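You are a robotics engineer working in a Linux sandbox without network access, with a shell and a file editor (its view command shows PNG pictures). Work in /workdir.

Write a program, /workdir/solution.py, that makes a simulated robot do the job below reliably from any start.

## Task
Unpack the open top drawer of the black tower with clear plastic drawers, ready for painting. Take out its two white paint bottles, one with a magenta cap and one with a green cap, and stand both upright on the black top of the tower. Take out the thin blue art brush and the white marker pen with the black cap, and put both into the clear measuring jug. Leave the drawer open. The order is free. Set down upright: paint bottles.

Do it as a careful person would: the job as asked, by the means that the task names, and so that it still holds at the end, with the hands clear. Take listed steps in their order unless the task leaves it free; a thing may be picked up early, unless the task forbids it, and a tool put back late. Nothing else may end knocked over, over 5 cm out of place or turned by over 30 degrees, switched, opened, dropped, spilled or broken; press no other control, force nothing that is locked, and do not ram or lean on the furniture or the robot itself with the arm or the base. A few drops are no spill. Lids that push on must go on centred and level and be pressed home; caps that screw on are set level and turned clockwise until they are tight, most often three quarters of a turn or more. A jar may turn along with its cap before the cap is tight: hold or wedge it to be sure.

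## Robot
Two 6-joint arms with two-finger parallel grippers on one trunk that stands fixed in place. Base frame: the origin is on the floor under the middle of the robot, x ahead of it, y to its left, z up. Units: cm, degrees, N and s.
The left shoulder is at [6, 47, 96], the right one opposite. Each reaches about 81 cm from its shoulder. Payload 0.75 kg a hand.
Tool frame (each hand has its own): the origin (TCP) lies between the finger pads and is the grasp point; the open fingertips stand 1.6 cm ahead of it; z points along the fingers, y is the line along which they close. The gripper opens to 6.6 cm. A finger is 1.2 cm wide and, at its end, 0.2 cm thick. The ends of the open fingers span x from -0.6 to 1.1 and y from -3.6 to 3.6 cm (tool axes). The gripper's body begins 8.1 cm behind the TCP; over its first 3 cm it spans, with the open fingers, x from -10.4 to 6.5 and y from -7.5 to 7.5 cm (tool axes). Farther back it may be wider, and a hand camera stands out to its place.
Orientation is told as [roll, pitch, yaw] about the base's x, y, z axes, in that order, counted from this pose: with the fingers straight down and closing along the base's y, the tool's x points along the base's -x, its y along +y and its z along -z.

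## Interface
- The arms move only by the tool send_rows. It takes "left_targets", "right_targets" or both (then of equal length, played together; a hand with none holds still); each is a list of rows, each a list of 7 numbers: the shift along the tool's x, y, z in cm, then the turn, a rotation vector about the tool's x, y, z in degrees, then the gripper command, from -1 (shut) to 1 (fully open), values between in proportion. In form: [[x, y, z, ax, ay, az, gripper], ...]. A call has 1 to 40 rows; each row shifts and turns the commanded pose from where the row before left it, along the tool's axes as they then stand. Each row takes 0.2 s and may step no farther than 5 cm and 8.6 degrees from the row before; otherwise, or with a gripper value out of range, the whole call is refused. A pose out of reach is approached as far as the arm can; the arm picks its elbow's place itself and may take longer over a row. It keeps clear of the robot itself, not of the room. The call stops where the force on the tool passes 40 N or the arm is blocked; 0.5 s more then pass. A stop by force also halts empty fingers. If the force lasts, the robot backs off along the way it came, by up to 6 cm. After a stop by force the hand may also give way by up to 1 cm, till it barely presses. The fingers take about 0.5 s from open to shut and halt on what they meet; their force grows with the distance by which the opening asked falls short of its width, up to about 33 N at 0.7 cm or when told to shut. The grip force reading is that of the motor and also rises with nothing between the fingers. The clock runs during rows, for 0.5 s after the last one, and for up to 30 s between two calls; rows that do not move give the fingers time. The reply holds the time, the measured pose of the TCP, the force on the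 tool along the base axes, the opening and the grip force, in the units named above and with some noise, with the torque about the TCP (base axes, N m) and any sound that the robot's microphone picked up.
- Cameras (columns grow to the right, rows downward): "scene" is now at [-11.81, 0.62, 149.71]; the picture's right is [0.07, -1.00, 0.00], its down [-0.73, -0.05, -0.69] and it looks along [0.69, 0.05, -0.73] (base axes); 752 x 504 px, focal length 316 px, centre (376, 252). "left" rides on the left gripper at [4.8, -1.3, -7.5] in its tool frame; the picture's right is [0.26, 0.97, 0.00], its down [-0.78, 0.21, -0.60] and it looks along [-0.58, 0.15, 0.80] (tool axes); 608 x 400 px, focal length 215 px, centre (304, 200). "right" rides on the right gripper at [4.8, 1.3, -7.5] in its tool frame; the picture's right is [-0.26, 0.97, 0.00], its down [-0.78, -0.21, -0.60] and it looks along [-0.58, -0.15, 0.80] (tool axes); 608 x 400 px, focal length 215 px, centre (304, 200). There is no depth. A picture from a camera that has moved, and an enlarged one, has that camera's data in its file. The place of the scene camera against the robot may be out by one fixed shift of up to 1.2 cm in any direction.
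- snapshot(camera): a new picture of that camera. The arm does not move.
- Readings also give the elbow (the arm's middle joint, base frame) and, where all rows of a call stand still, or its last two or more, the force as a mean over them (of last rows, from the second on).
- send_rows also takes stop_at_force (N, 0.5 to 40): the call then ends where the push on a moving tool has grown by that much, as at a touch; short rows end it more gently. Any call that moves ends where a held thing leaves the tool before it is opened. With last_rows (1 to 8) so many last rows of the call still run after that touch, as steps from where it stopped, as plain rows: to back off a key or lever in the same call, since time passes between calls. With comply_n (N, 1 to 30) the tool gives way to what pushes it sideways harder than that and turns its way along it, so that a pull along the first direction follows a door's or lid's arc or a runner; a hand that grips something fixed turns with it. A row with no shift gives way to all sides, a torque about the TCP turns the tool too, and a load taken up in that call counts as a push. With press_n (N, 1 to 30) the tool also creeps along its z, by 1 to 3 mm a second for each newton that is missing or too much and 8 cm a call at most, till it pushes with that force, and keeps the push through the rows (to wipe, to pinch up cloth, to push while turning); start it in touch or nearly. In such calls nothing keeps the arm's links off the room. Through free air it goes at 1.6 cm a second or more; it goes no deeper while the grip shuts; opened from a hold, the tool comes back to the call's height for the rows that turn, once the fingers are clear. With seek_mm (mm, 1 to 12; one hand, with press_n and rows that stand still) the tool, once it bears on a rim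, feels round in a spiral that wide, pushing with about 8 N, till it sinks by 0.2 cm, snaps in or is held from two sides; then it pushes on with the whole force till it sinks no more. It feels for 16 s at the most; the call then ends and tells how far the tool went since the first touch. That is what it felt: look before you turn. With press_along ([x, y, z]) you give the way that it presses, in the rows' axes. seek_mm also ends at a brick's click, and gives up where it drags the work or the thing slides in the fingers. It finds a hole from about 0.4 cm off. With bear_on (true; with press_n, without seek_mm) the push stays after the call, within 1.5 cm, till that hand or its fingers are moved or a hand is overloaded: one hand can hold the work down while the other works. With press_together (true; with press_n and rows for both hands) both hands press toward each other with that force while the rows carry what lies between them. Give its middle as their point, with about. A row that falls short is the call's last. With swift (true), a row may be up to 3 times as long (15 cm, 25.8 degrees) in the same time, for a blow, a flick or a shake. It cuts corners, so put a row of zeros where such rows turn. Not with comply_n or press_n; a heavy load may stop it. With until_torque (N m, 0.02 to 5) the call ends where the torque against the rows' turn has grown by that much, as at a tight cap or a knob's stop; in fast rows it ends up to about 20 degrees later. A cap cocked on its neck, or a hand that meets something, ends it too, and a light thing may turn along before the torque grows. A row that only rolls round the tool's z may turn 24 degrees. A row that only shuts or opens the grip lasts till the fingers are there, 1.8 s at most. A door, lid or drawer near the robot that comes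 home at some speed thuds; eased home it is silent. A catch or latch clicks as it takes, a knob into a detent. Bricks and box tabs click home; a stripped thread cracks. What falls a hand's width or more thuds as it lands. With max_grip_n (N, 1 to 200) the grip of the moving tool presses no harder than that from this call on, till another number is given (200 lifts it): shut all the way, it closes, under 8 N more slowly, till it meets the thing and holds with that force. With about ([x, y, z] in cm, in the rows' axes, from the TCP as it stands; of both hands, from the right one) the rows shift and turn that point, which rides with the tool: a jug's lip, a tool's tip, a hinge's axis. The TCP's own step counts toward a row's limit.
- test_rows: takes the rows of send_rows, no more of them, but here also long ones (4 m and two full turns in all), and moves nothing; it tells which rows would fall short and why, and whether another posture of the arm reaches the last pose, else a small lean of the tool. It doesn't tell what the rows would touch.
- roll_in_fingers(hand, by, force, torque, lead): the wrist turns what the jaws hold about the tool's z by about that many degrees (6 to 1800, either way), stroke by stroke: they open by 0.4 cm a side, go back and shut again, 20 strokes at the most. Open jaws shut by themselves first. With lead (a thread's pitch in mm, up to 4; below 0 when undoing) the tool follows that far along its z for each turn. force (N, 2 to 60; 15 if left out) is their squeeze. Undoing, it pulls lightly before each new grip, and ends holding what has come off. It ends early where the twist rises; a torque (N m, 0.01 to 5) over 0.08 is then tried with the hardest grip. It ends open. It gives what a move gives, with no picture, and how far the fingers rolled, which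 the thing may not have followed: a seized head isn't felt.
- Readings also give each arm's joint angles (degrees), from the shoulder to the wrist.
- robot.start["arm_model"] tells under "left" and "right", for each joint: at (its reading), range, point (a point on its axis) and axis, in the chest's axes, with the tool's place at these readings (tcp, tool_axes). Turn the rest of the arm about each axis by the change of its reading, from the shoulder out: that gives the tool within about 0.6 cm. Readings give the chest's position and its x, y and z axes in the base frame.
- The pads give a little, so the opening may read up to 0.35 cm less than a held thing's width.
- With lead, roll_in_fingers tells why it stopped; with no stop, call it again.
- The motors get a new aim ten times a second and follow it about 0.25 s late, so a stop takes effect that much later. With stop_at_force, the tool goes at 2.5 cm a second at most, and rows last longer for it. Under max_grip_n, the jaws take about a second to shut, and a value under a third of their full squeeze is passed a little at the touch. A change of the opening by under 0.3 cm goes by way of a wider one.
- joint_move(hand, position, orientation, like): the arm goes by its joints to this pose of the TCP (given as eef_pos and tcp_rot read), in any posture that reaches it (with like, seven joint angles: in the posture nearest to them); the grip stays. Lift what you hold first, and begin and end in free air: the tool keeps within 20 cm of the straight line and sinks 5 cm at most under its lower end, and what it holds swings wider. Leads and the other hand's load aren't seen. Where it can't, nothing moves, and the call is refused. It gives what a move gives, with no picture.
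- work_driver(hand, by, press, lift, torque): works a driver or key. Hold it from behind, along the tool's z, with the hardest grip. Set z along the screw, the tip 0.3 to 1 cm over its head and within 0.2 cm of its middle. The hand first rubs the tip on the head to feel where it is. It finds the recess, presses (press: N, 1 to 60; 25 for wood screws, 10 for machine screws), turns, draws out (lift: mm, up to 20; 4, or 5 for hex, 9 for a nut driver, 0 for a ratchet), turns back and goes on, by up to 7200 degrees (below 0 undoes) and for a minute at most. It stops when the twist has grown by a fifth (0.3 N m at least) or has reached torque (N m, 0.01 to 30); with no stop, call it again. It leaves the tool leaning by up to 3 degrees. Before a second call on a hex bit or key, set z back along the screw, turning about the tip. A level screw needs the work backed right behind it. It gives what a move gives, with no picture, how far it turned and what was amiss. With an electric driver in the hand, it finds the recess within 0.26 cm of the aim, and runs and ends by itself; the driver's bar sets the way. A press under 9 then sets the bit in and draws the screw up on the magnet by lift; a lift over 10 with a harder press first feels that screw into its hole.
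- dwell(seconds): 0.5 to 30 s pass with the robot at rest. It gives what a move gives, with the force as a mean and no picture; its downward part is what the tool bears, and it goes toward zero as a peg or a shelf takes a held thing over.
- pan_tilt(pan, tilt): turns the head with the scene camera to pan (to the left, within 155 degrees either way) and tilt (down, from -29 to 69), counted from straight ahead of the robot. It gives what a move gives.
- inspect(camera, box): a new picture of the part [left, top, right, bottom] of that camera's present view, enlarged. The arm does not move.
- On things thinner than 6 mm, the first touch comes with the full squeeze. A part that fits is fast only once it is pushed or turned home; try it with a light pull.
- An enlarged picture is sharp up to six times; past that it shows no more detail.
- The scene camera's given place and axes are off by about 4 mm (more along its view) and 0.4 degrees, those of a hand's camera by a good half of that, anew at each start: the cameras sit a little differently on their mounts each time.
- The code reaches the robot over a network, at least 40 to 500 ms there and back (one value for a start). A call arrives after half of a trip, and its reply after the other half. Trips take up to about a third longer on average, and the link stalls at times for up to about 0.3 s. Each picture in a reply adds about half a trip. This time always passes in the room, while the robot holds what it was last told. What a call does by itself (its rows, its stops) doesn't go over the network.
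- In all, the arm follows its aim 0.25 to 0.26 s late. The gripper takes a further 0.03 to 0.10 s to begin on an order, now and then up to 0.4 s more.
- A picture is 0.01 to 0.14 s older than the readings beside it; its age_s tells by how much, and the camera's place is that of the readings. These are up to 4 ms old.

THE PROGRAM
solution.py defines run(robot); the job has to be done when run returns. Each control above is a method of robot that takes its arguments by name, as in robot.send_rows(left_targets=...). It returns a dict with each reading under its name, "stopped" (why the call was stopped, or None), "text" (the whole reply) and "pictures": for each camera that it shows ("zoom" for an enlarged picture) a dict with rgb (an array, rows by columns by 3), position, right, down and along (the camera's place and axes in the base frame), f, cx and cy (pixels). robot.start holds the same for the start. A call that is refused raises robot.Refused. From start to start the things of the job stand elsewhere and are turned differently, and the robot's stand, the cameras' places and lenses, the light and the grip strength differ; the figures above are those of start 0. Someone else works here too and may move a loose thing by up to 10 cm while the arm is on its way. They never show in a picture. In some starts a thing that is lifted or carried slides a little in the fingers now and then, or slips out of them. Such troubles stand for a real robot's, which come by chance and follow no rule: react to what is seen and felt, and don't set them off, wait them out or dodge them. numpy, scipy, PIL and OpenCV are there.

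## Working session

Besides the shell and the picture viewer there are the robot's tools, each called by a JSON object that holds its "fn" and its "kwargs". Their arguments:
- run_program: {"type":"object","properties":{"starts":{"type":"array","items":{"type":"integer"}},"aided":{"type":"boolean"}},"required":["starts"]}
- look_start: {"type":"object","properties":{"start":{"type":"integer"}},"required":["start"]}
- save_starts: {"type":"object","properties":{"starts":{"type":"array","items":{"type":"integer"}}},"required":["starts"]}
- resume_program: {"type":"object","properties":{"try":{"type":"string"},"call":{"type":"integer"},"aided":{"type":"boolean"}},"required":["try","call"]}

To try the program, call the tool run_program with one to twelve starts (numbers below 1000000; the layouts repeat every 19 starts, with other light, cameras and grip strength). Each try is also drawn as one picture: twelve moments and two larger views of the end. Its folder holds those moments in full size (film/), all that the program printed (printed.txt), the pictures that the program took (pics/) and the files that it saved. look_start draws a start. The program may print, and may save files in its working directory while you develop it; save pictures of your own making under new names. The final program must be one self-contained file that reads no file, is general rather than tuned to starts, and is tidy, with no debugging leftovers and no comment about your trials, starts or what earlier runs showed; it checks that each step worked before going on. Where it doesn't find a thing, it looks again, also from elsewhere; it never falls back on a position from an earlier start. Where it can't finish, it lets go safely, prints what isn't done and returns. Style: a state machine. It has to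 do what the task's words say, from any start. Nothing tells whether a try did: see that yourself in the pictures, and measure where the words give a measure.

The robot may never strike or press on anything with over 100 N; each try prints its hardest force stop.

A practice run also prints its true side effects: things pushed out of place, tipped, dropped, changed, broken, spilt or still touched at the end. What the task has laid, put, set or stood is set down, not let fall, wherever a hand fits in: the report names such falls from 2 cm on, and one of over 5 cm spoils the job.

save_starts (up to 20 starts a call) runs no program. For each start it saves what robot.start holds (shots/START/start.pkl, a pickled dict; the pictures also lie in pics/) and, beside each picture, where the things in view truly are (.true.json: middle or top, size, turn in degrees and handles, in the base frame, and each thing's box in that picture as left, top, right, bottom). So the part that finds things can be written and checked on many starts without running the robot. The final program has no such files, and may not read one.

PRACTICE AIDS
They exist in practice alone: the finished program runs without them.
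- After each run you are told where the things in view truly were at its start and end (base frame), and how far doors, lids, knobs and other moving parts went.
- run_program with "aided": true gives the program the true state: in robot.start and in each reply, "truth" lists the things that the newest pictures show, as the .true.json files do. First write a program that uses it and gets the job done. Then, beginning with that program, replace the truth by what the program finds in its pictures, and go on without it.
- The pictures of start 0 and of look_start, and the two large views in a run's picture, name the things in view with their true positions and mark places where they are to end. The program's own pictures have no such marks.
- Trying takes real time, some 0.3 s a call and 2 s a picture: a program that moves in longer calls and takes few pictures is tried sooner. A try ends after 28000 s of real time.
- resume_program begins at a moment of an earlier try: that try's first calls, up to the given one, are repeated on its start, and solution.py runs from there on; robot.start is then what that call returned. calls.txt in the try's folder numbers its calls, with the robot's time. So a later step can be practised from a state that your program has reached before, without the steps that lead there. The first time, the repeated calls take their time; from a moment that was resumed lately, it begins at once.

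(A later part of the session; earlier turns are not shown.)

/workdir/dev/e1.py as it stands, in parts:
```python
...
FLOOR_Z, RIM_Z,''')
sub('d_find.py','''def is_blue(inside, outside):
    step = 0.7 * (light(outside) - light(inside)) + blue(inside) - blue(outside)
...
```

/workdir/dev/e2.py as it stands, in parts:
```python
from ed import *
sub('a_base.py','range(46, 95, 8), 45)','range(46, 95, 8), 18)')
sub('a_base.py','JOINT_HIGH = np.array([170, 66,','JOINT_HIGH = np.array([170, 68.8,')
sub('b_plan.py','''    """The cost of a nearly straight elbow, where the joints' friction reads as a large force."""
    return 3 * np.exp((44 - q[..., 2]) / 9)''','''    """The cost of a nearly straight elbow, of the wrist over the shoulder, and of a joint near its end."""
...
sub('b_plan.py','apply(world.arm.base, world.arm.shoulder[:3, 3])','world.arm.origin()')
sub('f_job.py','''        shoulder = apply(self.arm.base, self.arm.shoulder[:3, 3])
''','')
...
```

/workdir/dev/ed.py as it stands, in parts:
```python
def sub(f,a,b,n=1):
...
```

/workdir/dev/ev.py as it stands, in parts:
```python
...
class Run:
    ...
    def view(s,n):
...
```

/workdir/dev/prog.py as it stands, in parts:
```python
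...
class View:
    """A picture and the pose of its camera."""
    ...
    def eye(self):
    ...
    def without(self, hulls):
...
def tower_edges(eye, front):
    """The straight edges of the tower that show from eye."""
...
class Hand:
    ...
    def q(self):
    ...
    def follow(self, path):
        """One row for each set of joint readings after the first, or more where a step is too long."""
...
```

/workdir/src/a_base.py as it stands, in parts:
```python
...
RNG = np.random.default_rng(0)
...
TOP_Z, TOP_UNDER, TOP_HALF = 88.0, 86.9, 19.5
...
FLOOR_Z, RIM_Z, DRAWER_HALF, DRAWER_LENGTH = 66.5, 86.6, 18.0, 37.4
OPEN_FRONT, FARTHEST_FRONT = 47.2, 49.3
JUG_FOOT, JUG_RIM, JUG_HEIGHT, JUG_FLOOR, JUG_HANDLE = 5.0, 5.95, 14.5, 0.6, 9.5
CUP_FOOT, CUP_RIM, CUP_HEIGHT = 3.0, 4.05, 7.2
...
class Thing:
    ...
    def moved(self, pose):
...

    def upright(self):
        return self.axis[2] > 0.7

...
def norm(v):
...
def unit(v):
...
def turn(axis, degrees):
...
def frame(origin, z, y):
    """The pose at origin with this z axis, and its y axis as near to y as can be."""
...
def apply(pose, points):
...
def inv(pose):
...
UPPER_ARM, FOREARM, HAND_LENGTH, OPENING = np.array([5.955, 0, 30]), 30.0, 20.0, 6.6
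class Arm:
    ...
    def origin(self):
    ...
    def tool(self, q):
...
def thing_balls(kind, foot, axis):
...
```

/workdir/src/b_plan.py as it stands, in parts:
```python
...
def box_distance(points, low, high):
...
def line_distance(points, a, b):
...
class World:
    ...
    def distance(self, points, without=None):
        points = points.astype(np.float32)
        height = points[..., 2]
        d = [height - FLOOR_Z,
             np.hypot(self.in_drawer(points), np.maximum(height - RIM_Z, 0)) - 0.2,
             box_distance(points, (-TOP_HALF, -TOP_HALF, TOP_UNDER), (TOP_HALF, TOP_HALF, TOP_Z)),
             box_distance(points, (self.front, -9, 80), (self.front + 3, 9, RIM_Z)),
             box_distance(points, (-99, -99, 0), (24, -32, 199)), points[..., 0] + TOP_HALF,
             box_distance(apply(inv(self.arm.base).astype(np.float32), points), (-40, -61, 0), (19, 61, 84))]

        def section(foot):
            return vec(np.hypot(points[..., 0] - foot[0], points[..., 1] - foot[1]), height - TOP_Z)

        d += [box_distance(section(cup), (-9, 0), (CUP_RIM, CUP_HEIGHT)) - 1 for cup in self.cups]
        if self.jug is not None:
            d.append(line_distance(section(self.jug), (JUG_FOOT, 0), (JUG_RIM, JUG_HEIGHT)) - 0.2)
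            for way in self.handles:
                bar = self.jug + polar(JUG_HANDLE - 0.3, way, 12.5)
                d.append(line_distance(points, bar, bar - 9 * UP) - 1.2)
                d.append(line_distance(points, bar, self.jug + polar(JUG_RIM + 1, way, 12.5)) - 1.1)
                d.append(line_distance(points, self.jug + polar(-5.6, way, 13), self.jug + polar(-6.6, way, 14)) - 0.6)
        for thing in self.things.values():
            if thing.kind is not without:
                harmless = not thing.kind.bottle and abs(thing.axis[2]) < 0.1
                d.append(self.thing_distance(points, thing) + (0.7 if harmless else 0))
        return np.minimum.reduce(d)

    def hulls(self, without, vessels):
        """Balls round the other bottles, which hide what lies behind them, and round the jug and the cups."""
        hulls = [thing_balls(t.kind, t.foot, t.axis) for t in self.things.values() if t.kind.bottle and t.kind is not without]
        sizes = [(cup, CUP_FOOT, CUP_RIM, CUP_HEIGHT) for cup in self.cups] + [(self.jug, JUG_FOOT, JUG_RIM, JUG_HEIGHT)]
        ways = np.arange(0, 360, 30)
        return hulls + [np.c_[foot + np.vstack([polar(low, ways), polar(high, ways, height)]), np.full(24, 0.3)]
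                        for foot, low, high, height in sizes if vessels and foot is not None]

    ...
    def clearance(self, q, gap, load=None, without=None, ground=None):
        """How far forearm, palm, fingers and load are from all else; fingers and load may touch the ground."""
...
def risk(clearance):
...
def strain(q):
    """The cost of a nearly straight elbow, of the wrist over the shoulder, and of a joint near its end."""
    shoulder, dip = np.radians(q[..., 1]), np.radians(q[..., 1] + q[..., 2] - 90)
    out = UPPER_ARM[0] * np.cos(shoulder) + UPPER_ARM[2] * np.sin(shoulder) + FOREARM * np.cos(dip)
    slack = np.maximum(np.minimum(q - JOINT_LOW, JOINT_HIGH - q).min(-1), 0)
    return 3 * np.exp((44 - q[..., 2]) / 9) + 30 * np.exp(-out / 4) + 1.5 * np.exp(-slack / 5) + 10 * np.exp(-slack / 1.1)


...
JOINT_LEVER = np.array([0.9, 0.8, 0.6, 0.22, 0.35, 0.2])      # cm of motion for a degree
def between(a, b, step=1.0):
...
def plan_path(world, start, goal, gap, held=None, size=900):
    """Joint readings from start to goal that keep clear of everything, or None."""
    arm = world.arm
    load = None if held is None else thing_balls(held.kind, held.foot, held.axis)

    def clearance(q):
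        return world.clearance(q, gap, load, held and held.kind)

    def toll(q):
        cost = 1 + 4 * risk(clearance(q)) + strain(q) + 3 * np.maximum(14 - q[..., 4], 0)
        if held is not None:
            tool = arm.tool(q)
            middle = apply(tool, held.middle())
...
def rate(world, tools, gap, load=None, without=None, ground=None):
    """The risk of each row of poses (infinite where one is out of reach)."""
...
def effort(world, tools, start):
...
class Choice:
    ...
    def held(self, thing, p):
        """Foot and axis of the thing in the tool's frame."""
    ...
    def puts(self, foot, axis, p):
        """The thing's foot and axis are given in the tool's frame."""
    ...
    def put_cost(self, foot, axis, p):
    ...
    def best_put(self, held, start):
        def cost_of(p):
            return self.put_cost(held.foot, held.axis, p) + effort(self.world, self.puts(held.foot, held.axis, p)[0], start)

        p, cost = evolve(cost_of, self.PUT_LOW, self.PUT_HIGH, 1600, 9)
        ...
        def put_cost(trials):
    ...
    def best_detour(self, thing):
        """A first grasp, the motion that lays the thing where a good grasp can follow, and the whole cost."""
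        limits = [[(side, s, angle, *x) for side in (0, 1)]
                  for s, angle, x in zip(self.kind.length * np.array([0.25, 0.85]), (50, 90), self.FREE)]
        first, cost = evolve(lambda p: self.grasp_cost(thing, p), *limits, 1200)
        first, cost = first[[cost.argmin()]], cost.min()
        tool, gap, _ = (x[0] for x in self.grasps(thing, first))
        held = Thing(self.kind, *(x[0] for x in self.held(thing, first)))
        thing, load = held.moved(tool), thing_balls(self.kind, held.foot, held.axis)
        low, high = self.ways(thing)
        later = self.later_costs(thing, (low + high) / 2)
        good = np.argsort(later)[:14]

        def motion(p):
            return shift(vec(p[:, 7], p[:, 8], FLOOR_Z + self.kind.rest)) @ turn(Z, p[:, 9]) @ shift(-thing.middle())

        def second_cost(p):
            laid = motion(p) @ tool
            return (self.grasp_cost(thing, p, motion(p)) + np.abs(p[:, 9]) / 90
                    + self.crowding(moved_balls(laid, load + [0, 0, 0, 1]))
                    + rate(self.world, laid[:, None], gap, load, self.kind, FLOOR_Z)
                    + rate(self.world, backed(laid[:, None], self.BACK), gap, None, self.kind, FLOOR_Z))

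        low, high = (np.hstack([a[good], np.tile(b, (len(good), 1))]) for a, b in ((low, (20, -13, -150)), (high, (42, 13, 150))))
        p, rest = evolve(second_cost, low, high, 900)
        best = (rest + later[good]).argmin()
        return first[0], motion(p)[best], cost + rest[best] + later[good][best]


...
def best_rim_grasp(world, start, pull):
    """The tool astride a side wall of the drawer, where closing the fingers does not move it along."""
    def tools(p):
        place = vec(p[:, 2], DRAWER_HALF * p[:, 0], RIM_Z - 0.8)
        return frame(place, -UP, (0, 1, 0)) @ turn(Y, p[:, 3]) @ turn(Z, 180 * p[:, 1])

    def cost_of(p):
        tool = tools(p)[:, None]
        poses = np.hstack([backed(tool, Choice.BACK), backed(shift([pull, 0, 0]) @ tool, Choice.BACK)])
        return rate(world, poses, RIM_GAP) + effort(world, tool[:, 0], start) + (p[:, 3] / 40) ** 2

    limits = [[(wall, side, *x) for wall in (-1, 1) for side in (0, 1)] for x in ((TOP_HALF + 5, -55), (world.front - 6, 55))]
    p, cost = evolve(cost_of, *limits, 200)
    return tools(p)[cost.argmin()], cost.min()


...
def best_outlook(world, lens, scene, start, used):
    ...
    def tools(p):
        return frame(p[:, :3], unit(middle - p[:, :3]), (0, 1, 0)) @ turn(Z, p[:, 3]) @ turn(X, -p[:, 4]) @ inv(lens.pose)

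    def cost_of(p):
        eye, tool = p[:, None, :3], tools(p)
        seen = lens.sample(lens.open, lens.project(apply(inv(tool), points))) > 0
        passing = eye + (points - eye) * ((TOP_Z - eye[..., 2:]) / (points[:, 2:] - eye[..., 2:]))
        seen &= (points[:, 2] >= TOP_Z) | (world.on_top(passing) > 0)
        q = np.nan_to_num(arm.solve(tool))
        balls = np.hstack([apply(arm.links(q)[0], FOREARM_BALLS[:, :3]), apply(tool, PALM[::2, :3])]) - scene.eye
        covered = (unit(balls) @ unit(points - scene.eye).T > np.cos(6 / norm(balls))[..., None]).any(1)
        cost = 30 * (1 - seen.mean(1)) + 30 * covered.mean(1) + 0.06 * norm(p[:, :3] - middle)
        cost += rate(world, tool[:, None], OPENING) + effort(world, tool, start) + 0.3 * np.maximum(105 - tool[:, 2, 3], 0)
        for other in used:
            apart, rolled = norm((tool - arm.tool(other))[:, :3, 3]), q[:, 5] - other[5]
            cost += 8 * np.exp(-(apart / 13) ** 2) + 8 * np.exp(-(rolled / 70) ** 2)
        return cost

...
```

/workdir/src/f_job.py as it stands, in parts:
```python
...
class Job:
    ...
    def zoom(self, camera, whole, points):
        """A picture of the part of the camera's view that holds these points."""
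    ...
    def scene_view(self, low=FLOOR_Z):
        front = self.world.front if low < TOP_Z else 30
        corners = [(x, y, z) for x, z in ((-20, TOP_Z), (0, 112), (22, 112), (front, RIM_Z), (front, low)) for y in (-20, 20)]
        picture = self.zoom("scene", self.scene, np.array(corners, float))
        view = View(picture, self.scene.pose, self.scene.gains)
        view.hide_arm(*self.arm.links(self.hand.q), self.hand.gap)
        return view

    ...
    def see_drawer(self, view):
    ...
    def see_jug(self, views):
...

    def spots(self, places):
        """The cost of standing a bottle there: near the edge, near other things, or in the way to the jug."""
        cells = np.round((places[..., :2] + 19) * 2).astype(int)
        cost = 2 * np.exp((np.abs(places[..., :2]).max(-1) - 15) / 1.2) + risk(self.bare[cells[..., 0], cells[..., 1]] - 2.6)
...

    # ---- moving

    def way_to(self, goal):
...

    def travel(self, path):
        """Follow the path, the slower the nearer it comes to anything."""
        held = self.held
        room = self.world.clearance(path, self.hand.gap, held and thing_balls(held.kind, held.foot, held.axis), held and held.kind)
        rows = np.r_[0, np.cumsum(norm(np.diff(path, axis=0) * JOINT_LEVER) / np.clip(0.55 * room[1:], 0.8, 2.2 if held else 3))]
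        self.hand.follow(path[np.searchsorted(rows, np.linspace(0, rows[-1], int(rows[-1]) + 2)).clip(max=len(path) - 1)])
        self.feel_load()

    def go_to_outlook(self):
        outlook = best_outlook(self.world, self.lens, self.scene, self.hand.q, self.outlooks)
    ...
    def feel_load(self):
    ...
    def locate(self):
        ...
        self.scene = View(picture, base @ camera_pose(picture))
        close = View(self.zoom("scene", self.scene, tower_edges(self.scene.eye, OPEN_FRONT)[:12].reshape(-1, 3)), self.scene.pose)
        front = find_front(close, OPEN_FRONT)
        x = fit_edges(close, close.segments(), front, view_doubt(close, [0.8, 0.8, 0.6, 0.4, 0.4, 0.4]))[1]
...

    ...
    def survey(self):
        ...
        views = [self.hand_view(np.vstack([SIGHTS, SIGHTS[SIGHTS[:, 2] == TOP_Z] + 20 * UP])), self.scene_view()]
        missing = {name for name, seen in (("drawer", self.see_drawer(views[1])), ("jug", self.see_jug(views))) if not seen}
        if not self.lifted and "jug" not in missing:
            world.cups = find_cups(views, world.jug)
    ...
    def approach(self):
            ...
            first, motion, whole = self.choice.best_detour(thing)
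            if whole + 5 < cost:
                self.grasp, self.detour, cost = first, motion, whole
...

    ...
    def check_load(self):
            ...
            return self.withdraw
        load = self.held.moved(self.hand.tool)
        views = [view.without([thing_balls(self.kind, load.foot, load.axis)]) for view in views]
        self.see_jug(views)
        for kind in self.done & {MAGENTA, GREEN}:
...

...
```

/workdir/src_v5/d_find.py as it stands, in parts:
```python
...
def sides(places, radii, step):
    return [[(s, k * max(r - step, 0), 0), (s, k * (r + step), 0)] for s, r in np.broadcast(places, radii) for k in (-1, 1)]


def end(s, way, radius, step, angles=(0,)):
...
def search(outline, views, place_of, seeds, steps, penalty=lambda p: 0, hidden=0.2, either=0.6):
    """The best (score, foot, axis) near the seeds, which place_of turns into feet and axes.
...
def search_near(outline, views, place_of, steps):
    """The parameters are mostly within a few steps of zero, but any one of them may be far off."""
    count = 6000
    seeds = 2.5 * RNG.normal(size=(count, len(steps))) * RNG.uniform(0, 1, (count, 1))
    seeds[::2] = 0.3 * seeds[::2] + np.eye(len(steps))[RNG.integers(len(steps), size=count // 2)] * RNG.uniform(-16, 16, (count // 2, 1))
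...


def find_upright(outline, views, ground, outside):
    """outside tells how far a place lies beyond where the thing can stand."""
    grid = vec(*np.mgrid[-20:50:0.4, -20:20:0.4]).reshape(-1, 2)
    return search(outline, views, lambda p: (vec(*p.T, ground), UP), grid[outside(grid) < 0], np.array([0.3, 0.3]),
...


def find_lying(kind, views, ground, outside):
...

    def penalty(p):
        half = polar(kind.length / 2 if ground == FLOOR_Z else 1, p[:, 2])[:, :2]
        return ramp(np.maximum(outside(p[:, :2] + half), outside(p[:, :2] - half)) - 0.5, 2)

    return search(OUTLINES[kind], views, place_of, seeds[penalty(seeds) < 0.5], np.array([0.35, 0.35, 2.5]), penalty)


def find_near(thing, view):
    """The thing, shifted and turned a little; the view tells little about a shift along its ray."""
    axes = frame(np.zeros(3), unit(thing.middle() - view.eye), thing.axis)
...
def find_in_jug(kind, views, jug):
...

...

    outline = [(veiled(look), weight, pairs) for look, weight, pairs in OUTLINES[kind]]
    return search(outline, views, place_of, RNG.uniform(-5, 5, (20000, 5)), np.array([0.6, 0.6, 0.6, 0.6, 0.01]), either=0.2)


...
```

```bash
cd /workdir/dev; python3 - <<'E'
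from ed import *
sub('f_job.py',"if whole + 5 < cost:","if whole + 3.5 < cost:")
f='b_plan.py'
sub(f,'''        """Balls round the other bottles, which hide what lies behind them, and round the jug and the cups."""
        hulls = [thing_balls(t.kind, t.foot, t.axis) for t in self.things.values() if t.kind.bottle and t.kind is not without]
        sizes = [(cup, CUP_FOOT, CUP_RIM, CUP_HEIGHT) for cup in self.cups] + [(self.jug, JUG_FOOT, JUG_RIM, JUG_HEIGHT)]
''','''        """Balls round the other bottles, which hide what lies behind them, and round the jug and the cups."""
        hulls = [thing.balls() for kind, thing in self.things.items() if kind.bottle and kind is not without]
        sizes = [(cup, CUP_FOOT, CUP_RIM, CUP_HEIGHT) for cup in self.cups]
        sizes.append((self.jug, JUG_FOOT, JUG_RIM, JUG_HEIGHT))
''')
sub(f,'''    return 3 * np.exp((44 - q[..., 2]) / 9) + 30 * np.exp(-out / 4) + 1.5 * np.exp(-slack / 5) + 10 * np.exp(-slack / 1.1)
''','''    near_end = 1.5 * np.exp(-slack / 5) + 10 * np.exp(-slack / 1.1)
    return 3 * np.exp((44 - q[..., 2]) / 9) + 30 * np.exp(-out / 4) + near_end
''')
sub(f,'''            return self.put_cost(held.foot, held.axis, p) + effort(self.world, self.puts(held.foot, held.axis, p)[0], start)
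''','''            tools = self.puts(held.foot, held.axis, p)[0]
            return self.put_cost(held.foot, held.axis, p) + effort(self.world, tools, start)
''')
sub(f,'''        low, high = (np.hstack([a[good], np.tile(b, (len(good), 1))]) for a, b in ((low, (20, -13, -150)), (high, (42, 13, 150))))
''','''        low = np.hstack([low[good], np.tile((20, -13, -150), (len(good), 1))])
        high = np.hstack([high[good], np.tile((42, 13, 150), (len(good), 1))])
''')
sub(f,'''    limits = [[(wall, side, *x) for wall in (-1, 1) for side in (0, 1)] for x in ((TOP_HALF + 5, -55), (world.front - 6, 55))]
''','''    limits = [[(wall, side, along, lean) for wall in (-1, 1) for side in (0, 1)]
              for along, lean in ((TOP_HALF + 5, -55), (world.front - 6, 55))]
''')
sub(f,'''        return frame(p[:, :3], unit(middle - p[:, :3]), (0, 1, 0)) @ turn(Z, p[:, 3]) @ turn(X, -p[:, 4]) @ inv(lens.pose)
''','''        camera = frame(p[:, :3], unit(middle - p[:, :3]), (0, 1, 0)) @ turn(Z, p[:, 3]) @ turn(X, -p[:, 4])
        return camera @ inv(lens.pose)
''')
sub(f,'''        cost += rate(world, tool[:, None], OPENING) + effort(world, tool, start) + 0.3 * np.maximum(105 - tool[:, 2, 3], 0)
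''','''        cost += rate(world, tool[:, None], OPENING) + effort(world, tool, start)
        cost += 0.3 * np.maximum(105 - tool[:, 2, 3], 0)
''')
sub(f,"    load = None if held is None else thing_balls(held.kind, held.foot, held.axis)\n","    load = held and held.balls()\n")
sub(f,"thing, load = held.moved(tool), thing_balls(self.kind, held.foot, held.axis)","thing, load = held.moved(tool), held.balls()")
sub(f,'''             box_distance(points, (-99, -99, 0), (24, -32, 199)), points[..., 0] + TOP_HALF,
             box_distance(apply(inv(self.arm.base).astype(np.float32), points), (-40, -61, 0), (19, 61, 84))]
''','''             box_distance(points, (-99, -99, 0), (24, -32, 199)),        # furniture beside the tower
             points[..., 0] + TOP_HALF,                                  # the wall behind it
             box_distance(apply(inv(self.arm.base).astype(np.float32), points), (-40, -61, 0), (19, 61, 84))]
''')
sub('a_base.py','''    def upright(self):''','''    def balls(self):
        return thing_balls(self.kind, self.foot, self.axis)

    def upright(self):''')
f='d_find.py'
sub(f,'''    return [[(s, k * max(r - step, 0), 0), (s, k * (r + step), 0)] for s, r in np.broadcast(places, radii) for k in (-1, 1)]
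''','''    return [[(s, k * max(r - step, 0), 0), (s, k * (r + step), 0)]
            for s, r in np.broadcast(places, radii) for k in (-1, 1)]
''')
between(f,"    count = 6000\n","\n\ndef find_upright",'''    def penalty(p):
        return 0.035 * np.log1p((p / steps) ** 2 / 12).sum(1)

    count = 3000
    seeds = 2.5 * RNG.normal(size=(2 * count, len(steps))) * RNG.uniform(0, 1, (2 * count, 1))
    far_off = np.eye(len(steps))[RNG.integers(len(steps), size=count)] * RNG.uniform(-16, 16, (count, 1))
    seeds[::2] = 0.3 * seeds[::2] + far_off
    return search(outline, views, place_of, seeds * steps, steps, penalty, hidden=0.45, either=0)
''')
sub(f,'''    return search(outline, views, place_of, RNG.uniform(-5, 5, (20000, 5)), np.array([0.6, 0.6, 0.6, 0.6, 0.01]), either=0.2)
''','''    seeds = RNG.uniform(-5, 5, (20000, 5))
    return search(outline, views, place_of, seeds, np.array([0.6, 0.6, 0.6, 0.6, 0.01]), either=0.2)
''')
f='f_job.py'
sub(f,'''        corners = [(x, y, z) for x, z in ((-20, TOP_Z), (0, 112), (22, 112), (front, RIM_Z), (front, low)) for y in (-20, 20)]
        picture = self.zoom("scene", self.scene, np.array(corners, float))
''','''        outline = (-20, TOP_Z), (0, 112), (22, 112), (front, RIM_Z), (front, low)
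        picture = self.zoom("scene", self.scene, np.array([(x, y, z) for x, z in outline for y in (-20, 20)], float))
''')
between(f,"        cells = np.round((places","\n    # ---- moving",'''        places, way_in = places[..., :2], (self.world.jug[:2], self.arm.origin()[:2])
        cells = np.round((places + 19) * 2).astype(int)
        cost = 2 * np.exp((np.abs(places).max(-1) - 15) / 1.2) + risk(self.bare[cells[..., 0], cells[..., 1]] - 2.6)
        return cost + 3 * np.exp(-(line_distance(places, *way_in) / 7) ** 2)
''')
between(f,"        held = self.held\n        room =","        self.feel_load()\n\n    def go_to",'''        held = self.held
        room = self.world.clearance(path, self.hand.gap, held and held.balls(), held and held.kind)
        pace = np.clip(0.55 * room[1:], 0.8, 2.2 if held else 3)
        rows = np.r_[0, np.cumsum(norm(np.diff(path, axis=0) * JOINT_LEVER) / pace)]
        picks = np.searchsorted(rows, np.linspace(0, rows[-1], int(rows[-1]) + 2))
        self.hand.follow(path[picks.clip(max=len(path) - 1)])
''')
sub(f,'''        close = View(self.zoom("scene", self.scene, tower_edges(self.scene.eye, OPEN_FRONT)[:12].reshape(-1, 3)), self.scene.pose)
''','''        corners = tower_edges(self.scene.eye, OPEN_FRONT)[:12].reshape(-1, 3)
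        close = View(self.zoom("scene", self.scene, corners), self.scene.pose)
''')
sub(f,'''        missing = {name for name, seen in (("drawer", self.see_drawer(views[1])), ("jug", self.see_jug(views))) if not seen}
''','''        seen = {"drawer": self.see_drawer(views[1]), "jug": self.see_jug(views)}
        missing = {name for name in seen if not seen[name]}
''')
sub(f,'''        load = self.held.moved(self.hand.tool)
        views = [view.without([thing_balls(self.kind, load.foot, load.axis)]) for view in views]
''','''        views = [view.without([self.held.moved(self.hand.tool).balls()]) for view in views]
''')
E
python3 build.py; awk 'length>120{print FILENAME": "FNR": "length}' ../src/*.py; python3 -c "import prog"; python3 t_rim.py | head -1
```

```text
1640 lines
11 2.1 1.3150912583667669 [37.43 18.   85.8 ] [ 0.03  0.   -1.  ] [1.   0.   0.03] [-59.49  21.11 101.24  -0.43  59.1  -14.26]
```

{"fn": "run_program", "kwargs": {"starts": [212,213,214,215,216,217,218,219,220,221,222,224], "aided": true}}

```text
start 212: the program ran to its end; ended at 549 s after 186 calls; force stops 0; side effects: none; picture: runs/024_start212/film.png
truly, at the start (base frame, cm): magenta paint bottle middle [37.5, 12.2, 73.9], turned 127.0 degrees; plastic drawer tower top top [66.0, -2.3, 88.0], turned -135.0 degrees; sea green paint bottle middle [44.0, 35.8, 73.9], turned 176.0 degrees; art brush middle [53.3, 16.5, 67.0], turned -13.0 degrees; measuring jug middle [56.9, 4.3, 95.2], turned -139.0 degrees; marker pen middle [34.7, 20.5, 67.5], turned 135.0 degrees; lid middle [37.5, 12.2, 80.8], turned 127.0 degrees
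truly, at the end (base frame, cm): magenta paint bottle middle [65.8, 16.1, 95.4], turned -166.0 degrees; sea green paint bottle middle [45.4, -2.7, 95.4], turned 52.0 degrees; art brush middle [59.8, 6.8, 97.6], turned 10.0 degrees; measuring jug middle [56.9, 4.3, 95.2], turned -139.0 degrees; marker pen middle [59.4, 3.8, 95.1], turned 28.0 degrees; lid middle [65.8, 16.1, 102.2], turned -166.0 degrees; marker cap middle [57.8, 5.6, 90.6], turned 28.0 degrees; lid middle [45.4, -2.7, 102.2], turned 52.0 degrees; tower's top drawer middle [45.4, 18.2, 72.9], slid to 28.27 (shut 0.0, open 30.4)
truly, parts that move: tower's top drawer slides from 0 (shut) to 304 (open) mm: 280 at the start, 279.4 to 300.5 on the way, 282.7 at the end; tower's second drawer slides from 0 (shut) to 304 (open) mm: 0 at the start, 0 to 0 on the way, 0 at the end
All four things are in their places.

start 213: the program ran to its end; ended at 1416 s after 407 calls; force stops 17, the hardest at 45 N; side effects: tower drawer4 was changed; picture: runs/024_start213/film.png
truly, at the start (base frame, cm): magenta paint bottle middle [24.7, 18.5, 73.9], turned 21.0 degrees; plastic drawer tower top top [66.0, -2.3, 88.0], turned -135.0 degrees; sea green paint bottle middle [57.6, 22.3, 73.9], turned 57.0 degrees; art brush middle [47.3, 12.0, 67.0], turned 122.0 degrees; measuring jug middle [61.9, 13.2, 95.2], turned -141.0 degrees; marker pen middle [34.7, 20.5, 67.5], turned 135.0 degrees; lid middle [24.7, 18.5, 80.8], turned 21.0 degrees
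truly, at the end (base frame, cm): magenta paint bottle middle [49.0, -1.8, 95.4], turned 162.0 degrees; sea green paint bottle middle [43.8, -7.0, 95.4], turned -4.0 degrees; art brush middle [58.7, 14.9, 99.3], turned 166.0 degrees; measuring jug middle [61.9, 13.2, 95.2], turned -141.0 degrees; marker pen middle [38.3, 17.0, 67.5], turned 135.0 degrees; lid middle [49.0, -1.8, 102.2], turned 162.0 degrees; lid middle [43.8, -7.0, 102.2], turned -4.0 degrees; tower's top drawer middle [48.8, 14.8, 72.9], slid to 23.44 (shut 0.0, open 30.4); marker cap middle [34.8, 13.3, 67.4], turned 135.0 degrees
truly, parts that move: tower's top drawer slides from 0 (shut) to 304 (open) mm: 280 at the start, 234.3 to 304.2 on the way, 234.4 at the end; tower's second drawer slides from 0 (shut) to 304 (open) mm: 0 at the start, 0 to 0 on the way, 0 at the end
its limit at 45 N (the readings are from after the stop); the commanded pose is now the measured one
take: stopped in row 3 (left hand): the force on the tool passed its limit at 40 N (the readings are from after the stop); the commanded pose is now the measured one
approach: stopped in row 18 (left hand): the force on the tool passed its limit at 41 N (the readings are from after the stop); the commanded pose is now the measured one
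approach: stopped in row 20 (left hand): the force on the tool passed its limit at 43 N (the readings are from after the stop); the commanded pose is now the measured one
take: stopped in row 5 (left hand): the force on the tool passed its limit at 40 N (the readings are from after the stop); the commanded pose is now the measured one
approach: stopped in row 22 (left hand): the force on the tool passed its limit at 40 N (the readings are from after the stop); the commanded pose is now the measured one
take: stopped in row 6 (left hand): the force on the tool passed its limit at 40 N (the readings are from after the stop); the commanded pose is now the measured one
survey: stopped in row 6 (left hand): the force on the tool passed its limit at 40 N (the readings are from after the stop); the commanded pose is now the measured one
survey: stopped in row 4 (left hand): the force on the tool passed its limit at 40 N (the readings are from after the stop); the commanded pose is now the measured one
survey: stopped in row 4 (left hand): the force on the tool passed its limit at 40 N (the readings are from after the stop); the commanded pose is now the measured one
take: stopped in row 7 (left hand): the force on the tool passed its limit at 40 N (the readings are from after the stop); the commanded pose is now the measured one
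take: stopped in row 6 (left hand): the force on the tool passed its limit at 40 N (the readings are from after the stop); the commanded pose is now the measured one
take: stopped in row 5 (left hand): the force on the tool passed its limit at 40 N (the readings are from after the stop); the commanded pose is now the measured one
approach: stopped in row 12 (left hand): the force on the tool passed its limit at 40 N (the readings are from after the stop); the commanded pose is now the measured one
approach: stopped in row 23 (left hand): the force on the tool passed its limit at 44 N (the readings are from after the stop); the commanded pose is now the measured one
Not done: marker pen, drawer back as it was

start 214: the program ran to its end; ended at 430 s after 145 calls; force stops 0; side effects: none; picture: runs/024_start214/film.png
truly, at the start (base frame, cm): magenta paint bottle middle [37.1, 5.9, 73.9], turned 170.0 degrees; plastic drawer tower top top [66.0, -2.3, 88.0], turned -135.0 degrees; sea green paint bottle middle [40.5, 31.3, 73.9], turned -37.0 degrees; art brush middle [57.1, 18.0, 67.0], turned 148.0 degrees; measuring jug middle [55.4, -0.6, 95.2], turned -135.0 degrees; marker pen middle [34.7, 20.5, 67.5], turned 135.0 degrees; lid middle [37.1, 5.9, 80.8], turned 170.0 degrees; lid middle [40.5, 31.3, 80.8], turned -37.0 degrees
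truly, at the end (base frame, cm): magenta paint bottle middle [64.9, 13.2, 95.4], turned -119.0 degrees; plastic drawer tower top top [66.0, -2.3, 88.0], turned -135.0 degrees; sea green paint bottle middle [45.4, -2.6, 95.4], turned -162.0 degrees; art brush middle [57.4, -1.0, 97.8], turned -64.0 degrees; measuring jug middle [55.4, -0.6, 95.2], turned -134.0 degrees; marker pen middle [51.3, -3.4, 88.9], turned 33.0 degrees; lid middle [64.9, 13.2, 102.2], turned -119.0 degrees; lid middle [45.4, -2.6, 102.2], turned -162.0 degrees; tower's top drawer middle [45.9, 17.7, 72.9], slid to 27.58 (shut 0.0, open 30.4); marker cap middle [48.4, 0.7, 88.9], turned 33.0 degrees
truly, parts that move: tower's top drawer slides from 0 (shut) to 304 (open) mm: 280 at the start, 275.8 to 280 on the way, 275.8 at the end; tower's second drawer slides from 0 (shut) to 304 (open) mm: 0 at the start, 0 to 0 on the way, 0 at the end
All four things are in their places.

start 215: the program ran to its end; ended at 617 s after 200 calls; force stops 0; side effects: none; picture: runs/024_start215/film.png
truly, at the start (base frame, cm): magenta paint bottle middle [39.5, 5.6, 73.9], turned 175.0 degrees; plastic drawer tower top top [66.0, -2.3, 88.0], turned -135.0 degrees; sea green paint bottle middle [54.8, 29.8, 73.9], turned 98.0 degrees; art brush middle [50.9, 22.6, 67.0], turned -37.0 degrees; measuring jug middle [57.7, 2.2, 95.2], turned -101.0 degrees; marker pen middle [34.7, 20.5, 67.5], turned 135.0 degrees; lid middle [39.5, 5.6, 80.8], turned 175.0 degrees
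truly, at the end (base frame, cm): magenta paint bottle middle [66.2, 15.2, 95.4], turned -138.0 degrees; sea green paint bottle middle [47.8, -2.8, 95.4], turned 25.0 degrees; art brush middle [58.4, 1.6, 97.8], turned -47.0 degrees; measuring jug middle [57.7, 2.2, 95.2], turned -101.0 degrees; marker pen middle [59.6, 2.2, 95.2], turned 44.0 degrees; lid middle [47.8, -2.8, 102.2], turned 25.0 degrees; lid middle [66.2, 15.2, 102.2], turned -138.0 degrees; marker cap middle [58.2, 3.7, 90.6], turned 44.0 degrees; tower's top drawer middle [46.0, 17.7, 72.9], slid to 27.46 (shut 0.0, open 30.4)
truly, parts that move: tower's top drawer slides from 0 (shut) to 304 (open) mm: 280 at the start, 274.6 to 280 on the way, 274.6 at the end; tower's second drawer slides from 0 (shut) to 304 (open) mm: 0 at the start, 0 to 0 on the way, 0 at the end
take: the magenta paint bottle has left the fingers
survey: stopped in row 1 (left hand): the held thing left the tool; the commanded pose is now the measured one
take_aim: the art brush is not where it was
take: stopped in row 4 (left hand): the held thing left the tool; the commanded pose is now the measured one
All four things are in their places.

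start 216: the program ran to its end; ended at 355 s after 135 calls; force stops 0; side effects: none; picture: runs/024_start216/film.png
truly, at the start (base frame, cm): magenta paint bottle middle [42.1, 2.3, 73.9], turned 123.0 degrees; plastic drawer tower top top [66.0, -2.3, 88.0], turned -135.0 degrees; sea green paint bottle middle [54.4, 30.8, 73.9], turned 19.0 degrees; art brush middle [48.4, 18.0, 67.0], turned -87.0 degrees; measuring jug middle [56.7, 1.9, 95.2], turned 161.0 degrees; marker pen middle [34.7, 20.5, 67.5], turned 135.0 degrees
truly, at the end (base frame, cm): magenta paint bottle middle [66.6, 13.7, 95.4], turned 162.0 degrees; sea green paint bottle middle [47.2, -2.6, 95.4], turned -62.0 degrees; art brush middle [53.7, 3.9, 99.6], turned -174.0 degrees; measuring jug middle [56.7, 1.9, 95.2], turned 161.0 degrees; marker pen middle [59.1, -0.1, 95.0], turned 29.0 degrees; lid middle [66.6, 13.7, 102.2], turned 162.0 degrees; lid middle [47.2, -2.6, 102.2], turned -62.0 degrees; tower's top drawer middle [45.7, 18.0, 72.9], slid to 27.89 (shut 0.0, open 30.4); marker cap middle [58.1, 2.1, 90.6], turned 29.0 degrees
truly, parts that move: tower's top drawer slides from 0 (shut) to 304 (open) mm: 280 at the start, 278.9 to 280 on the way, 278.9 at the end; tower's second drawer slides from 0 (shut) to 304 (open) mm: 0 at the start, 0 to 0 on the way, 0 at the end; tower's third drawer slides from 0 (shut) to 304 (open) mm: 0 at the start, 0 to 0 on the way, 0 at the end
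All four things are in their places.

start 217: the program ran to its end; ended at 492 s after 161 calls; force stops 0; side effects: none; picture: runs/024_start217/film.png
truly, at the start (base frame, cm): magenta paint bottle middle [36.9, 7.8, 73.9], turned 103.0 degrees; plastic drawer tower top top [66.0, -2.3, 88.0], turned -135.0 degrees; sea green paint bottle middle [54.2, 27.8, 73.9], turned 10.0 degrees; art brush middle [49.9, 15.8, 67.0], turned 141.0 degrees; measuring jug middle [55.4, -2.6, 95.2], turned 55.0 degrees; marker pen middle [34.7, 20.5, 67.5], turned 135.0 degrees; lid middle [36.9, 7.8, 80.8], turned 103.0 degrees
truly, at the end (base frame, cm): magenta paint bottle middle [63.9, 12.1, 95.4], turned 169.0 degrees; plastic drawer tower top top [66.0, -2.3, 88.0], turned -135.0 degrees; sea green paint bottle middle [56.9, 9.5, 95.4], turned -42.0 degrees; art brush middle [52.5, -3.1, 97.7], turned 132.0 degrees; measuring jug middle [55.4, -2.6, 95.2], turned 55.0 degrees; marker pen middle [55.9, -4.8, 95.0], turned 24.0 degrees; lid middle [56.9, 9.5, 102.2], turned -42.0 degrees; lid middle [63.9, 12.1, 102.2], turned 169.0 degrees; tower's top drawer middle [45.9, 17.7, 72.9], slid to 27.56 (shut 0.0, open 30.4); marker cap middle [54.1, -2.9, 90.6], turned 24.0 degrees
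truly, parts that move: tower's top drawer slides from 0 (shut) to 304 (open) mm: 280 at the start, 274.8 to 280.1 on the way, 275.6 at the end; tower's second drawer slides from 0 (shut) to 304 (open) mm: 0 at the start, 0 to 0 on the way, 0 at the end
take: stopped in row 6 (left hand): the held thing left the tool; the commanded pose is now the measured one
carry: stopped in row 8 (left hand): the held thing left the tool; the commanded pose is now the measured one
All four things are in their places.

start 218: the program ran to its end; ended at 406 s after 145 calls; force stops 0; side effects: none; picture: runs/024_start218/film.png
truly, at the start (base frame, cm): magenta paint bottle middle [45.2, 10.3, 73.9], turned 156.0 degrees; sea green paint bottle middle [51.6, 21.9, 73.9], turned -65.0 degrees; art brush middle [41.3, 19.1, 67.0], turned -136.0 degrees; measuring jug middle [52.9, -1.6, 95.2], turned -130.0 degrees; marker pen middle [34.7, 20.5, 67.5], turned 135.0 degrees
truly, at the end (base frame, cm): magenta paint bottle middle [62.9, 11.9, 95.4], turned 168.0 degrees; sea green paint bottle middle [66.2, 18.8, 95.4], turned -124.0 degrees; art brush middle [53.4, -2.3, 97.7], turned -111.0 degrees; measuring jug middle [52.9, -1.6, 95.2], turned -130.0 degrees; marker pen middle [54.8, -2.4, 95.2], turned 26.0 degrees; lid middle [66.2, 18.8, 102.2], turned -124.0 degrees; lid middle [62.9, 11.9, 102.2], turned 168.0 degrees; tower's top drawer middle [45.5, 18.2, 72.9], slid to 28.2 (shut 0.0, open 30.4); marker cap middle [53.6, -0.5, 90.6], turned 26.0 degrees
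truly, parts that move: tower's top drawer slides from 0 (shut) to 304 (open) mm: 280 at the start, 279.8 to 282 on the way, 282 at the end; tower's second drawer slides from 0 (shut) to 304 (open) mm: 0 at the start, 0 to 0 on the way, 0 at the end
take: the fingers have missed the art brush
All four things are in their places.

start 219: the program ran to its end; ended at 584 s after 190 calls; force stops 0; side effects: none; picture: runs/024_start219/film.png
truly, at the start (base frame, cm): magenta paint bottle middle [38.9, 10.2, 73.9], turned 121.0 degrees; plastic drawer tower top top [66.0, -2.3, 88.0], turned -135.0 degrees; sea green paint bottle middle [48.9, 29.5, 73.9], turned -81.0 degrees; art brush middle [53.2, 19.3, 67.0], turned 44.0 degrees; measuring jug middle [61.1, 5.7, 95.2], turned 108.0 degrees; marker pen middle [34.7, 20.5, 67.5], turned 135.0 degrees; lid middle [38.9, 10.2, 80.8], turned 121.0 degrees
truly, at the end (base frame, cm): magenta paint bottle middle [49.7, -2.5, 95.4], turned -162.0 degrees; plastic drawer tower top top [66.0, -2.3, 88.0], turned -135.0 degrees; sea green paint bottle middle [66.4, 16.5, 95.4], turned -166.0 degrees; art brush middle [59.8, 5.1, 97.7], turned 152.0 degrees; measuring jug middle [61.1, 5.7, 95.2], turned 108.0 degrees; marker pen middle [60.7, 6.2, 95.5], turned -4.0 degrees; lid middle [66.4, 16.5, 102.2], turned -166.0 degrees; lid middle [49.7, -2.5, 102.2], turned -162.0 degrees; tower's top drawer middle [45.6, 18.0, 72.9], slid to 27.93 (shut 0.0, open 30.4); marker cap middle [60.6, 6.2, 90.4], turned -4.0 degrees
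truly, parts that move: tower's top drawer slides from 0 (shut) to 304 (open) mm: 280 at the start, 279.3 to 280 on the way, 279.3 at the end; tower's second drawer slides from 0 (shut) to 304 (open) mm: 0 at the start, 0 to 0 on the way, 0 at the end
carry: stopped in row 8 (left hand): the held thing left the tool; the commanded pose is now the measured one
carry: stopped in row 17 (left hand): the held thing left the tool; the commanded pose is now the measured one
All four things are in their places.

start 220: the program ran to its end; ended at 561 s after 214 calls; force stops 0; side effects: none; picture: runs/024_start220/film.png
truly, at the start (base frame, cm): magenta paint bottle middle [38.0, 12.1, 73.9], turned 89.0 degrees; sea green paint bottle middle [45.0, 28.6, 73.9], turned 74.0 degrees; art brush middle [58.5, 14.3, 67.0], turned -111.0 degrees; measuring jug middle [53.1, -1.9, 95.2], turned 6.0 degrees; marker pen middle [34.7, 20.5, 67.5], turned 135.0 degrees
truly, at the end (base frame, cm): magenta paint bottle middle [62.2, 11.7, 95.4], turned 137.0 degrees; plastic drawer tower top top [66.0, -2.3, 88.0], turned -135.0 degrees; sea green paint bottle middle [65.8, 18.8, 95.4], turned -33.0 degrees; art brush middle [50.4, -3.7, 97.8], turned -100.0 degrees; measuring jug middle [53.2, -1.9, 95.2], turned 6.0 degrees; marker pen middle [52.5, -3.8, 95.1], turned 24.0 degrees; lid middle [65.8, 18.8, 102.2], turned -33.0 degrees; lid middle [62.2, 11.7, 102.2], turned 137.0 degrees; tower's top drawer middle [45.5, 18.1, 72.9], slid to 28.09 (shut 0.0, open 30.4); marker cap middle [51.2, -1.8, 90.6], turned 24.0 degrees
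truly, parts that move: tower's top drawer slides from 0 (shut) to 304 (open) mm: 280 at the start, 279.5 to 301.5 on the way, 280.9 at the end; tower's second drawer slides from 0 (shut) to 304 (open) mm: 0 at the start, 0 to 0 on the way, 0 at the end; tower's third drawer slides from 0 (shut) to 304 (open) mm: 0 at the start, 0 to 0 on the way, 0 at the end
take: the fingers have missed the art brush
All four things are in their places.

start 221: the program ran to its end; ended at 509 s after 193 calls; force stops 0; side effects: none; picture: runs/024_start221/film.png
truly, at the start (base frame, cm): magenta paint bottle middle [42.4, 7.1, 73.9], turned -70.0 degrees; plastic drawer tower top top [66.0, -2.3, 88.0], turned -135.0 degrees; sea green paint bottle middle [56.4, 24.0, 73.9], turned 175.0 degrees; art brush middle [58.0, 14.9, 67.0], turned 38.0 degrees; measuring jug middle [60.0, 3.3, 95.2], turned -143.0 degrees; marker pen middle [34.7, 20.5, 67.5], turned 135.0 degrees
truly, at the end (base frame, cm): magenta paint bottle middle [66.9, 15.8, 95.4], turned -43.0 degrees; sea green paint bottle middle [48.1, -2.7, 95.4], turned 141.0 degrees; art brush middle [57.0, 6.0, 99.4], turned 142.0 degrees; measuring jug middle [60.0, 3.3, 95.2], turned -143.0 degrees; marker pen middle [62.3, 2.4, 95.2], turned 33.0 degrees; lid middle [66.9, 15.8, 102.2], turned -43.0 degrees; tower's top drawer middle [45.6, 18.0, 72.9], slid to 27.95 (shut 0.0, open 30.4); lid middle [48.1, -2.7, 102.2], turned 141.0 degrees; marker cap middle [61.2, 4.2, 90.6], turned 33.0 degrees
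truly, parts that move: tower's top drawer slides from 0 (shut) to 304 (open) mm: 280 at the start, 279.5 to 301.5 on the way, 279.5 at the end; tower's second drawer slides from 0 (shut) to 304 (open) mm: 0 at the start, 0 to 0 on the way, 0 at the end; tower's third drawer slides from 0 (shut) to 304 (open) mm: 0 at the start, 0 to 0 on the way, 0 at the end
All four things are in their places.

start 222: the program ran to its end; ended at 517 s after 183 calls; force stops 0; side effects: none; picture: runs/024_start222/film.png
truly, at the start (base frame, cm): magenta paint bottle middle [40.2, 4.8, 73.9], turned 74.0 degrees; plastic drawer tower top top [66.0, -2.3, 88.0], turned -135.0 degrees; sea green paint bottle middle [54.2, 30.1, 73.9], turned -57.0 degrees; art brush middle [58.1, 15.2, 67.0], turned 66.0 degrees; measuring jug middle [51.9, -1.3, 95.2], turned -100.0 degrees; marker pen middle [34.7, 20.5, 67.5], turned 135.0 degrees
truly, at the end (base frame, cm): magenta paint bottle middle [64.3, 11.4, 95.4], turned 117.0 degrees; sea green paint bottle middle [66.0, 19.3, 95.4], turned -151.0 degrees; art brush middle [50.3, 0.8, 97.7], turned -180.0 degrees; measuring jug middle [51.9, -1.3, 95.2], turned -100.0 degrees; marker pen middle [53.8, -1.0, 95.1], turned 50.0 degrees; lid middle [66.0, 19.3, 102.2], turned -151.0 degrees; lid middle [64.3, 11.4, 102.2], turned 117.0 degrees; tower's top drawer middle [45.5, 18.1, 72.9], slid to 28.09 (shut 0.0, open 30.4); marker cap middle [51.6, 0.1, 90.6], turned 50.0 degrees
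truly, parts that move: tower's top drawer slides from 0 (shut) to 304 (open) mm: 280 at the start, 279.4 to 303 on the way, 280.9 at the end; tower's second drawer slides from 0 (shut) to 304 (open) mm: 0 at the start, 0 to 0 on the way, 0 at the end; tower's third drawer slides from 0 (shut) to 304 (open) mm: 0 at the start, 0 to 0 on the way, 0 at the end
All four things are in their places.

start 224: the program ran to its end; ended at 511 s after 186 calls; force stops 0; side effects: none; picture: runs/024_start224/film.png
truly, at the start (base frame, cm): magenta paint bottle middle [40.1, 3.3, 73.9], turned 44.0 degrees; sea green paint bottle middle [45.9, 34.3, 73.9], turned 68.0 degrees; art brush middle [50.8, 11.1, 67.0], turned -15.0 degrees; measuring jug middle [49.8, -2.0, 95.2], turned -173.0 degrees; marker pen middle [34.7, 20.5, 67.5], turned 135.0 degrees
truly, at the end (base frame, cm): magenta paint bottle middle [64.5, 11.2, 95.4], turned 103.0 degrees; plastic drawer tower top top [66.0, -2.3, 88.0], turned -135.0 degrees; sea green paint bottle middle [66.2, 18.8, 95.4], turned -60.0 degrees; art brush middle [53.6, -0.9, 97.6], turned -10.0 degrees; measuring jug middle [49.8, -2.0, 95.2], turned -173.0 degrees; marker pen middle [52.8, -3.4, 95.2], turned 48.0 degrees; lid middle [66.2, 18.8, 102.2], turned -60.0 degrees; lid middle [64.5, 11.2, 102.2], turned 103.0 degrees; marker cap middle [51.3, -1.8, 90.6], turned 48.0 degrees; tower's top drawer middle [45.5, 18.1, 72.9], slid to 28.13 (shut 0.0, open 30.4)
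truly, parts that move: tower's top drawer slides from 0 (shut) to 304 (open) mm: 280 at the start, 278.6 to 300.2 on the way, 281.3 at the end; tower's second drawer slides from 0 (shut) to 304 (open) mm: 0 at the start, 0 to 0 on the way, 0 at the end
All four things are in their places.
```

```bash
cd /workdir/dev; grep -v "find_lying\|find_upright\|find_in_jug" ../runs/024_start213/trace.txt | head -60 | cut -c1-200; python3 t_drawer.py 024_start213 | head -12 | cut -c1-150
```

```text
[0] == locate None
[1]    find_jug jug [0] 0.49 [ 14.88 -15.92  88.  ] [np.int64(82)]
[1]    end locate tcp [ 46.27   1.16 121.98] q [-48.8  -0.8  60.4   0.1 120.9 -48.7] gap 6.6 front 47.2 cpu 10.6
[1] == learn_arm None
[3]    calibrate 16.0 [-0.3  -0.54  0.28  1.76 -1.06 -0.55]
[6]    calibrate 9.6 [-0.24  0.43  0.21 -0.94 -0.19 -0.92]
[10]    calibrate 7.8 [ 0.11  0.36 -0.47 -1.37  0.96 -0.14]
[10]    end learn_arm tcp [ 49.69  34.73 107.61] q [-120.3   24.8   80.8   70.7  104.4  121.5] gap 6.6 front 47.2 cpu 4.9
[10] == survey None
[13]    calibrate 17.5 [ 0.02  0.21  0.01 -0.08  0.22  0.36]
[14]    find_jug jug [1, 2] 0.40 [ 14.91 -15.92  88.  ] [np.int64(66), np.int64(86)]
[14]    end survey tcp [ 43.68   2.03 111.09] q [-48.3  -9.1  91.4  -0.7  90.9   3. ] gap 6.6 front 47.2 cpu 3.8
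[14] == survey None
[17]    calibrate 14.1 [-0.31  0.69  0.19 -0.65 -0.36 -0.17]
[18]    find_jug jug [3, 4] 0.63 [ 13.87 -15.12  88.  ] [np.int64(82)]
[18]    end survey tcp [ 42.41 -20.19 119.01] q [   5.8   -7.    86.9  -44.5   79.1 -141.9] gap 6.6 front 47.2 cpu 5.5
[18] == approach magenta paint bottle
[18]    best_grasp [ 1.   14.3  47.    0.47  0.86  1.81  0.79] cost 8.3
[21]    end approach tcp [41.09  7.49 86.82] q [-45.5  39.1  81.7 -18.7 102.4 158.4] gap 4.78 front 47.2 cpu 2.7
[21] == take_aim magenta paint bottle
[22]    calibrate 1.8 [-0.79 -0.42 -0.13  0.33 -0.12 -0.13]
[22]    find_near magenta [5] 0.52 [47.09  7.48 67.33] [0. 0. 1.]
[22]    end take_aim tcp [41.67  7.3  87.48] q [-45.5  39.1  81.7 -18.7 102.4 158.4] gap 4.78 front 47.2 cpu 0.3
[22] PRINT take_aim: the magenta paint bottle is not where it was
[22] == recover magenta paint bottle
[22]    end recover tcp [41.67  7.3  87.48] q [-45.5  39.1  81.7 -18.7 102.4 158.4] gap 4.78 front 47.2 cpu 0.0
[22] == survey magenta paint bottle
[25]    calibrate 12.5 [-0.06  0.44 -0.03 -1.09 -0.03  0.24]
[26]    find_jug jug [6, 7] 0.41 [ 14.91 -15.92  88.  ] [np.int64(142), np.int64(84), np.int64(58)]
[26]    end survey tcp [ 43.78  -1.77 107.01] q [-37.5 -11.3 102.2  -8.3  81.   20. ] gap 6.62 front 48.050000000000004 cpu 4.2
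[26] == survey magenta paint bottle
[28]    calibrate 14.3 [ 0.09  0.24  0.13 -0.05  0.51 -0.41]
[29]    find_jug jug [8, 9] 0.63 [ 13.93 -14.94  88.  ] [np.int64(86)]
[29]    end survey tcp [ 40.02 -20.87 119.6 ] q [   4.5    0.2   77.7  -45.8   83.4 -133.8] gap 6.62 front 48.050000000000004 cpu 5.6
[29] == approach magenta paint bottle
[29]    best_grasp [ 0.   14.3  47.    0.64  0.98  2.78 -0.54] cost 3.4
[32]    end approach tcp [40.76  5.36 87.  ] q [-49.8  42.3  74.8  -7.9 109.6  -7.3] gap 5.82 front 48.050000000000004 cpu 2.5
[32] == take_aim magenta paint bottle
[33]    calibrate 7.0 [-0.24  0.02 -0.2   0.6  -0.24 -0.07]
[33]    find_near magenta [10] 0.89 [44.74  5.52 66.59] [0. 0. 1.]
[33]    end take_aim tcp [40.45  5.32 86.96] q [-49.8  42.3  74.8  -7.9 109.6  -7.3] gap 5.82 front 48.050000000000004 cpu 0.4
[33] == take magenta paint bottle
[34]    end take tcp [41.25  4.91 86.46] q [-49.4  40.7  78.5  -7.5 106.8  -4.9] gap 5.98 front 48.050000000000004 cpu 0.0
[34] PRINT take: stopped in row 6 (left hand): the force on the tool passed its limit at 40 N (the readings are from after the stop); the commanded pose is now the measured one
[34] == recover magenta paint bottle
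[34]    end recover tcp [41.25  4.91 86.46] q [-49.4  40.7  78.5  -7.5 106.8  -4.9] gap 5.98 front 48.050000000000004 cpu 0.0
[34] == survey magenta paint bottle
[37]    calibrate 11.6 [-0.03 -0.03  0.08  0.9  -0.1   0.46]
[38]    find_jug jug [11, 12] 0.41 [ 14.92 -15.89  88.  ] [np.int64(84), np.int64(30), np.int64(58)]
[38]    end survey tcp [ 45.28  -4.98 106.46] q [-26.7 -15.1 107.8 -15.5  78.7  33.2] gap 6.62 front 48.75 cpu 5.1
[38] == survey magenta paint bottle
[40]    calibrate 13.3 [-0.04  0.3   0.07 -0.18 -0.1  -0.32]
[41]    find_jug jug [13, 14] 0.59 [ 13.88 -14.73  88.  ] [np.int64(84)]
[41]    end survey tcp [ 39.17 -20.95 119.54] q [   4.2    3.6   73.4  -45.9   86.1 -132.7] gap 6.62 front 48.75 cpu 5.5
[41] == slide_drawer magenta paint bottle
[44]    calibrate 11.4 [ 0.11 -0.31  0.05  0.62  0.2  -0.04]
[50]    end slide_drawer tcp [ 41.27 -17.92  92.04] q [ -17.3   13.3  100.5   -0.6   65.1 -150.4] gap 4.35 front 47.2 cpu 1.4
[50] == survey magenta paint bottle
[53]    calibrate 10.6 [ 0.18  0.15  0.06 -0.86  0.59  0.35]
[54]    find_jug jug [15, 16] 0.39 [ 14.69 -16.28  88.  ] [np.int64(84), np.int64(22)]
024_start213
    +1.63 calls 20-21 approach
    -0.77 calls 22-23 survey
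    +0.67 calls 33-34 take:mag
    +0.07 calls 127-128 take:mag
    +0.54 calls 138-139 approach
    -0.25 calls 140-141 survey
    +0.19 calls 150-151 take:mag
    +0.13 calls 151-152 take:mag
    +0.11 calls 153-154 take:mag
    -0.52 calls 202-203 take:gre
    -0.22 calls 203-204 take:gre
```

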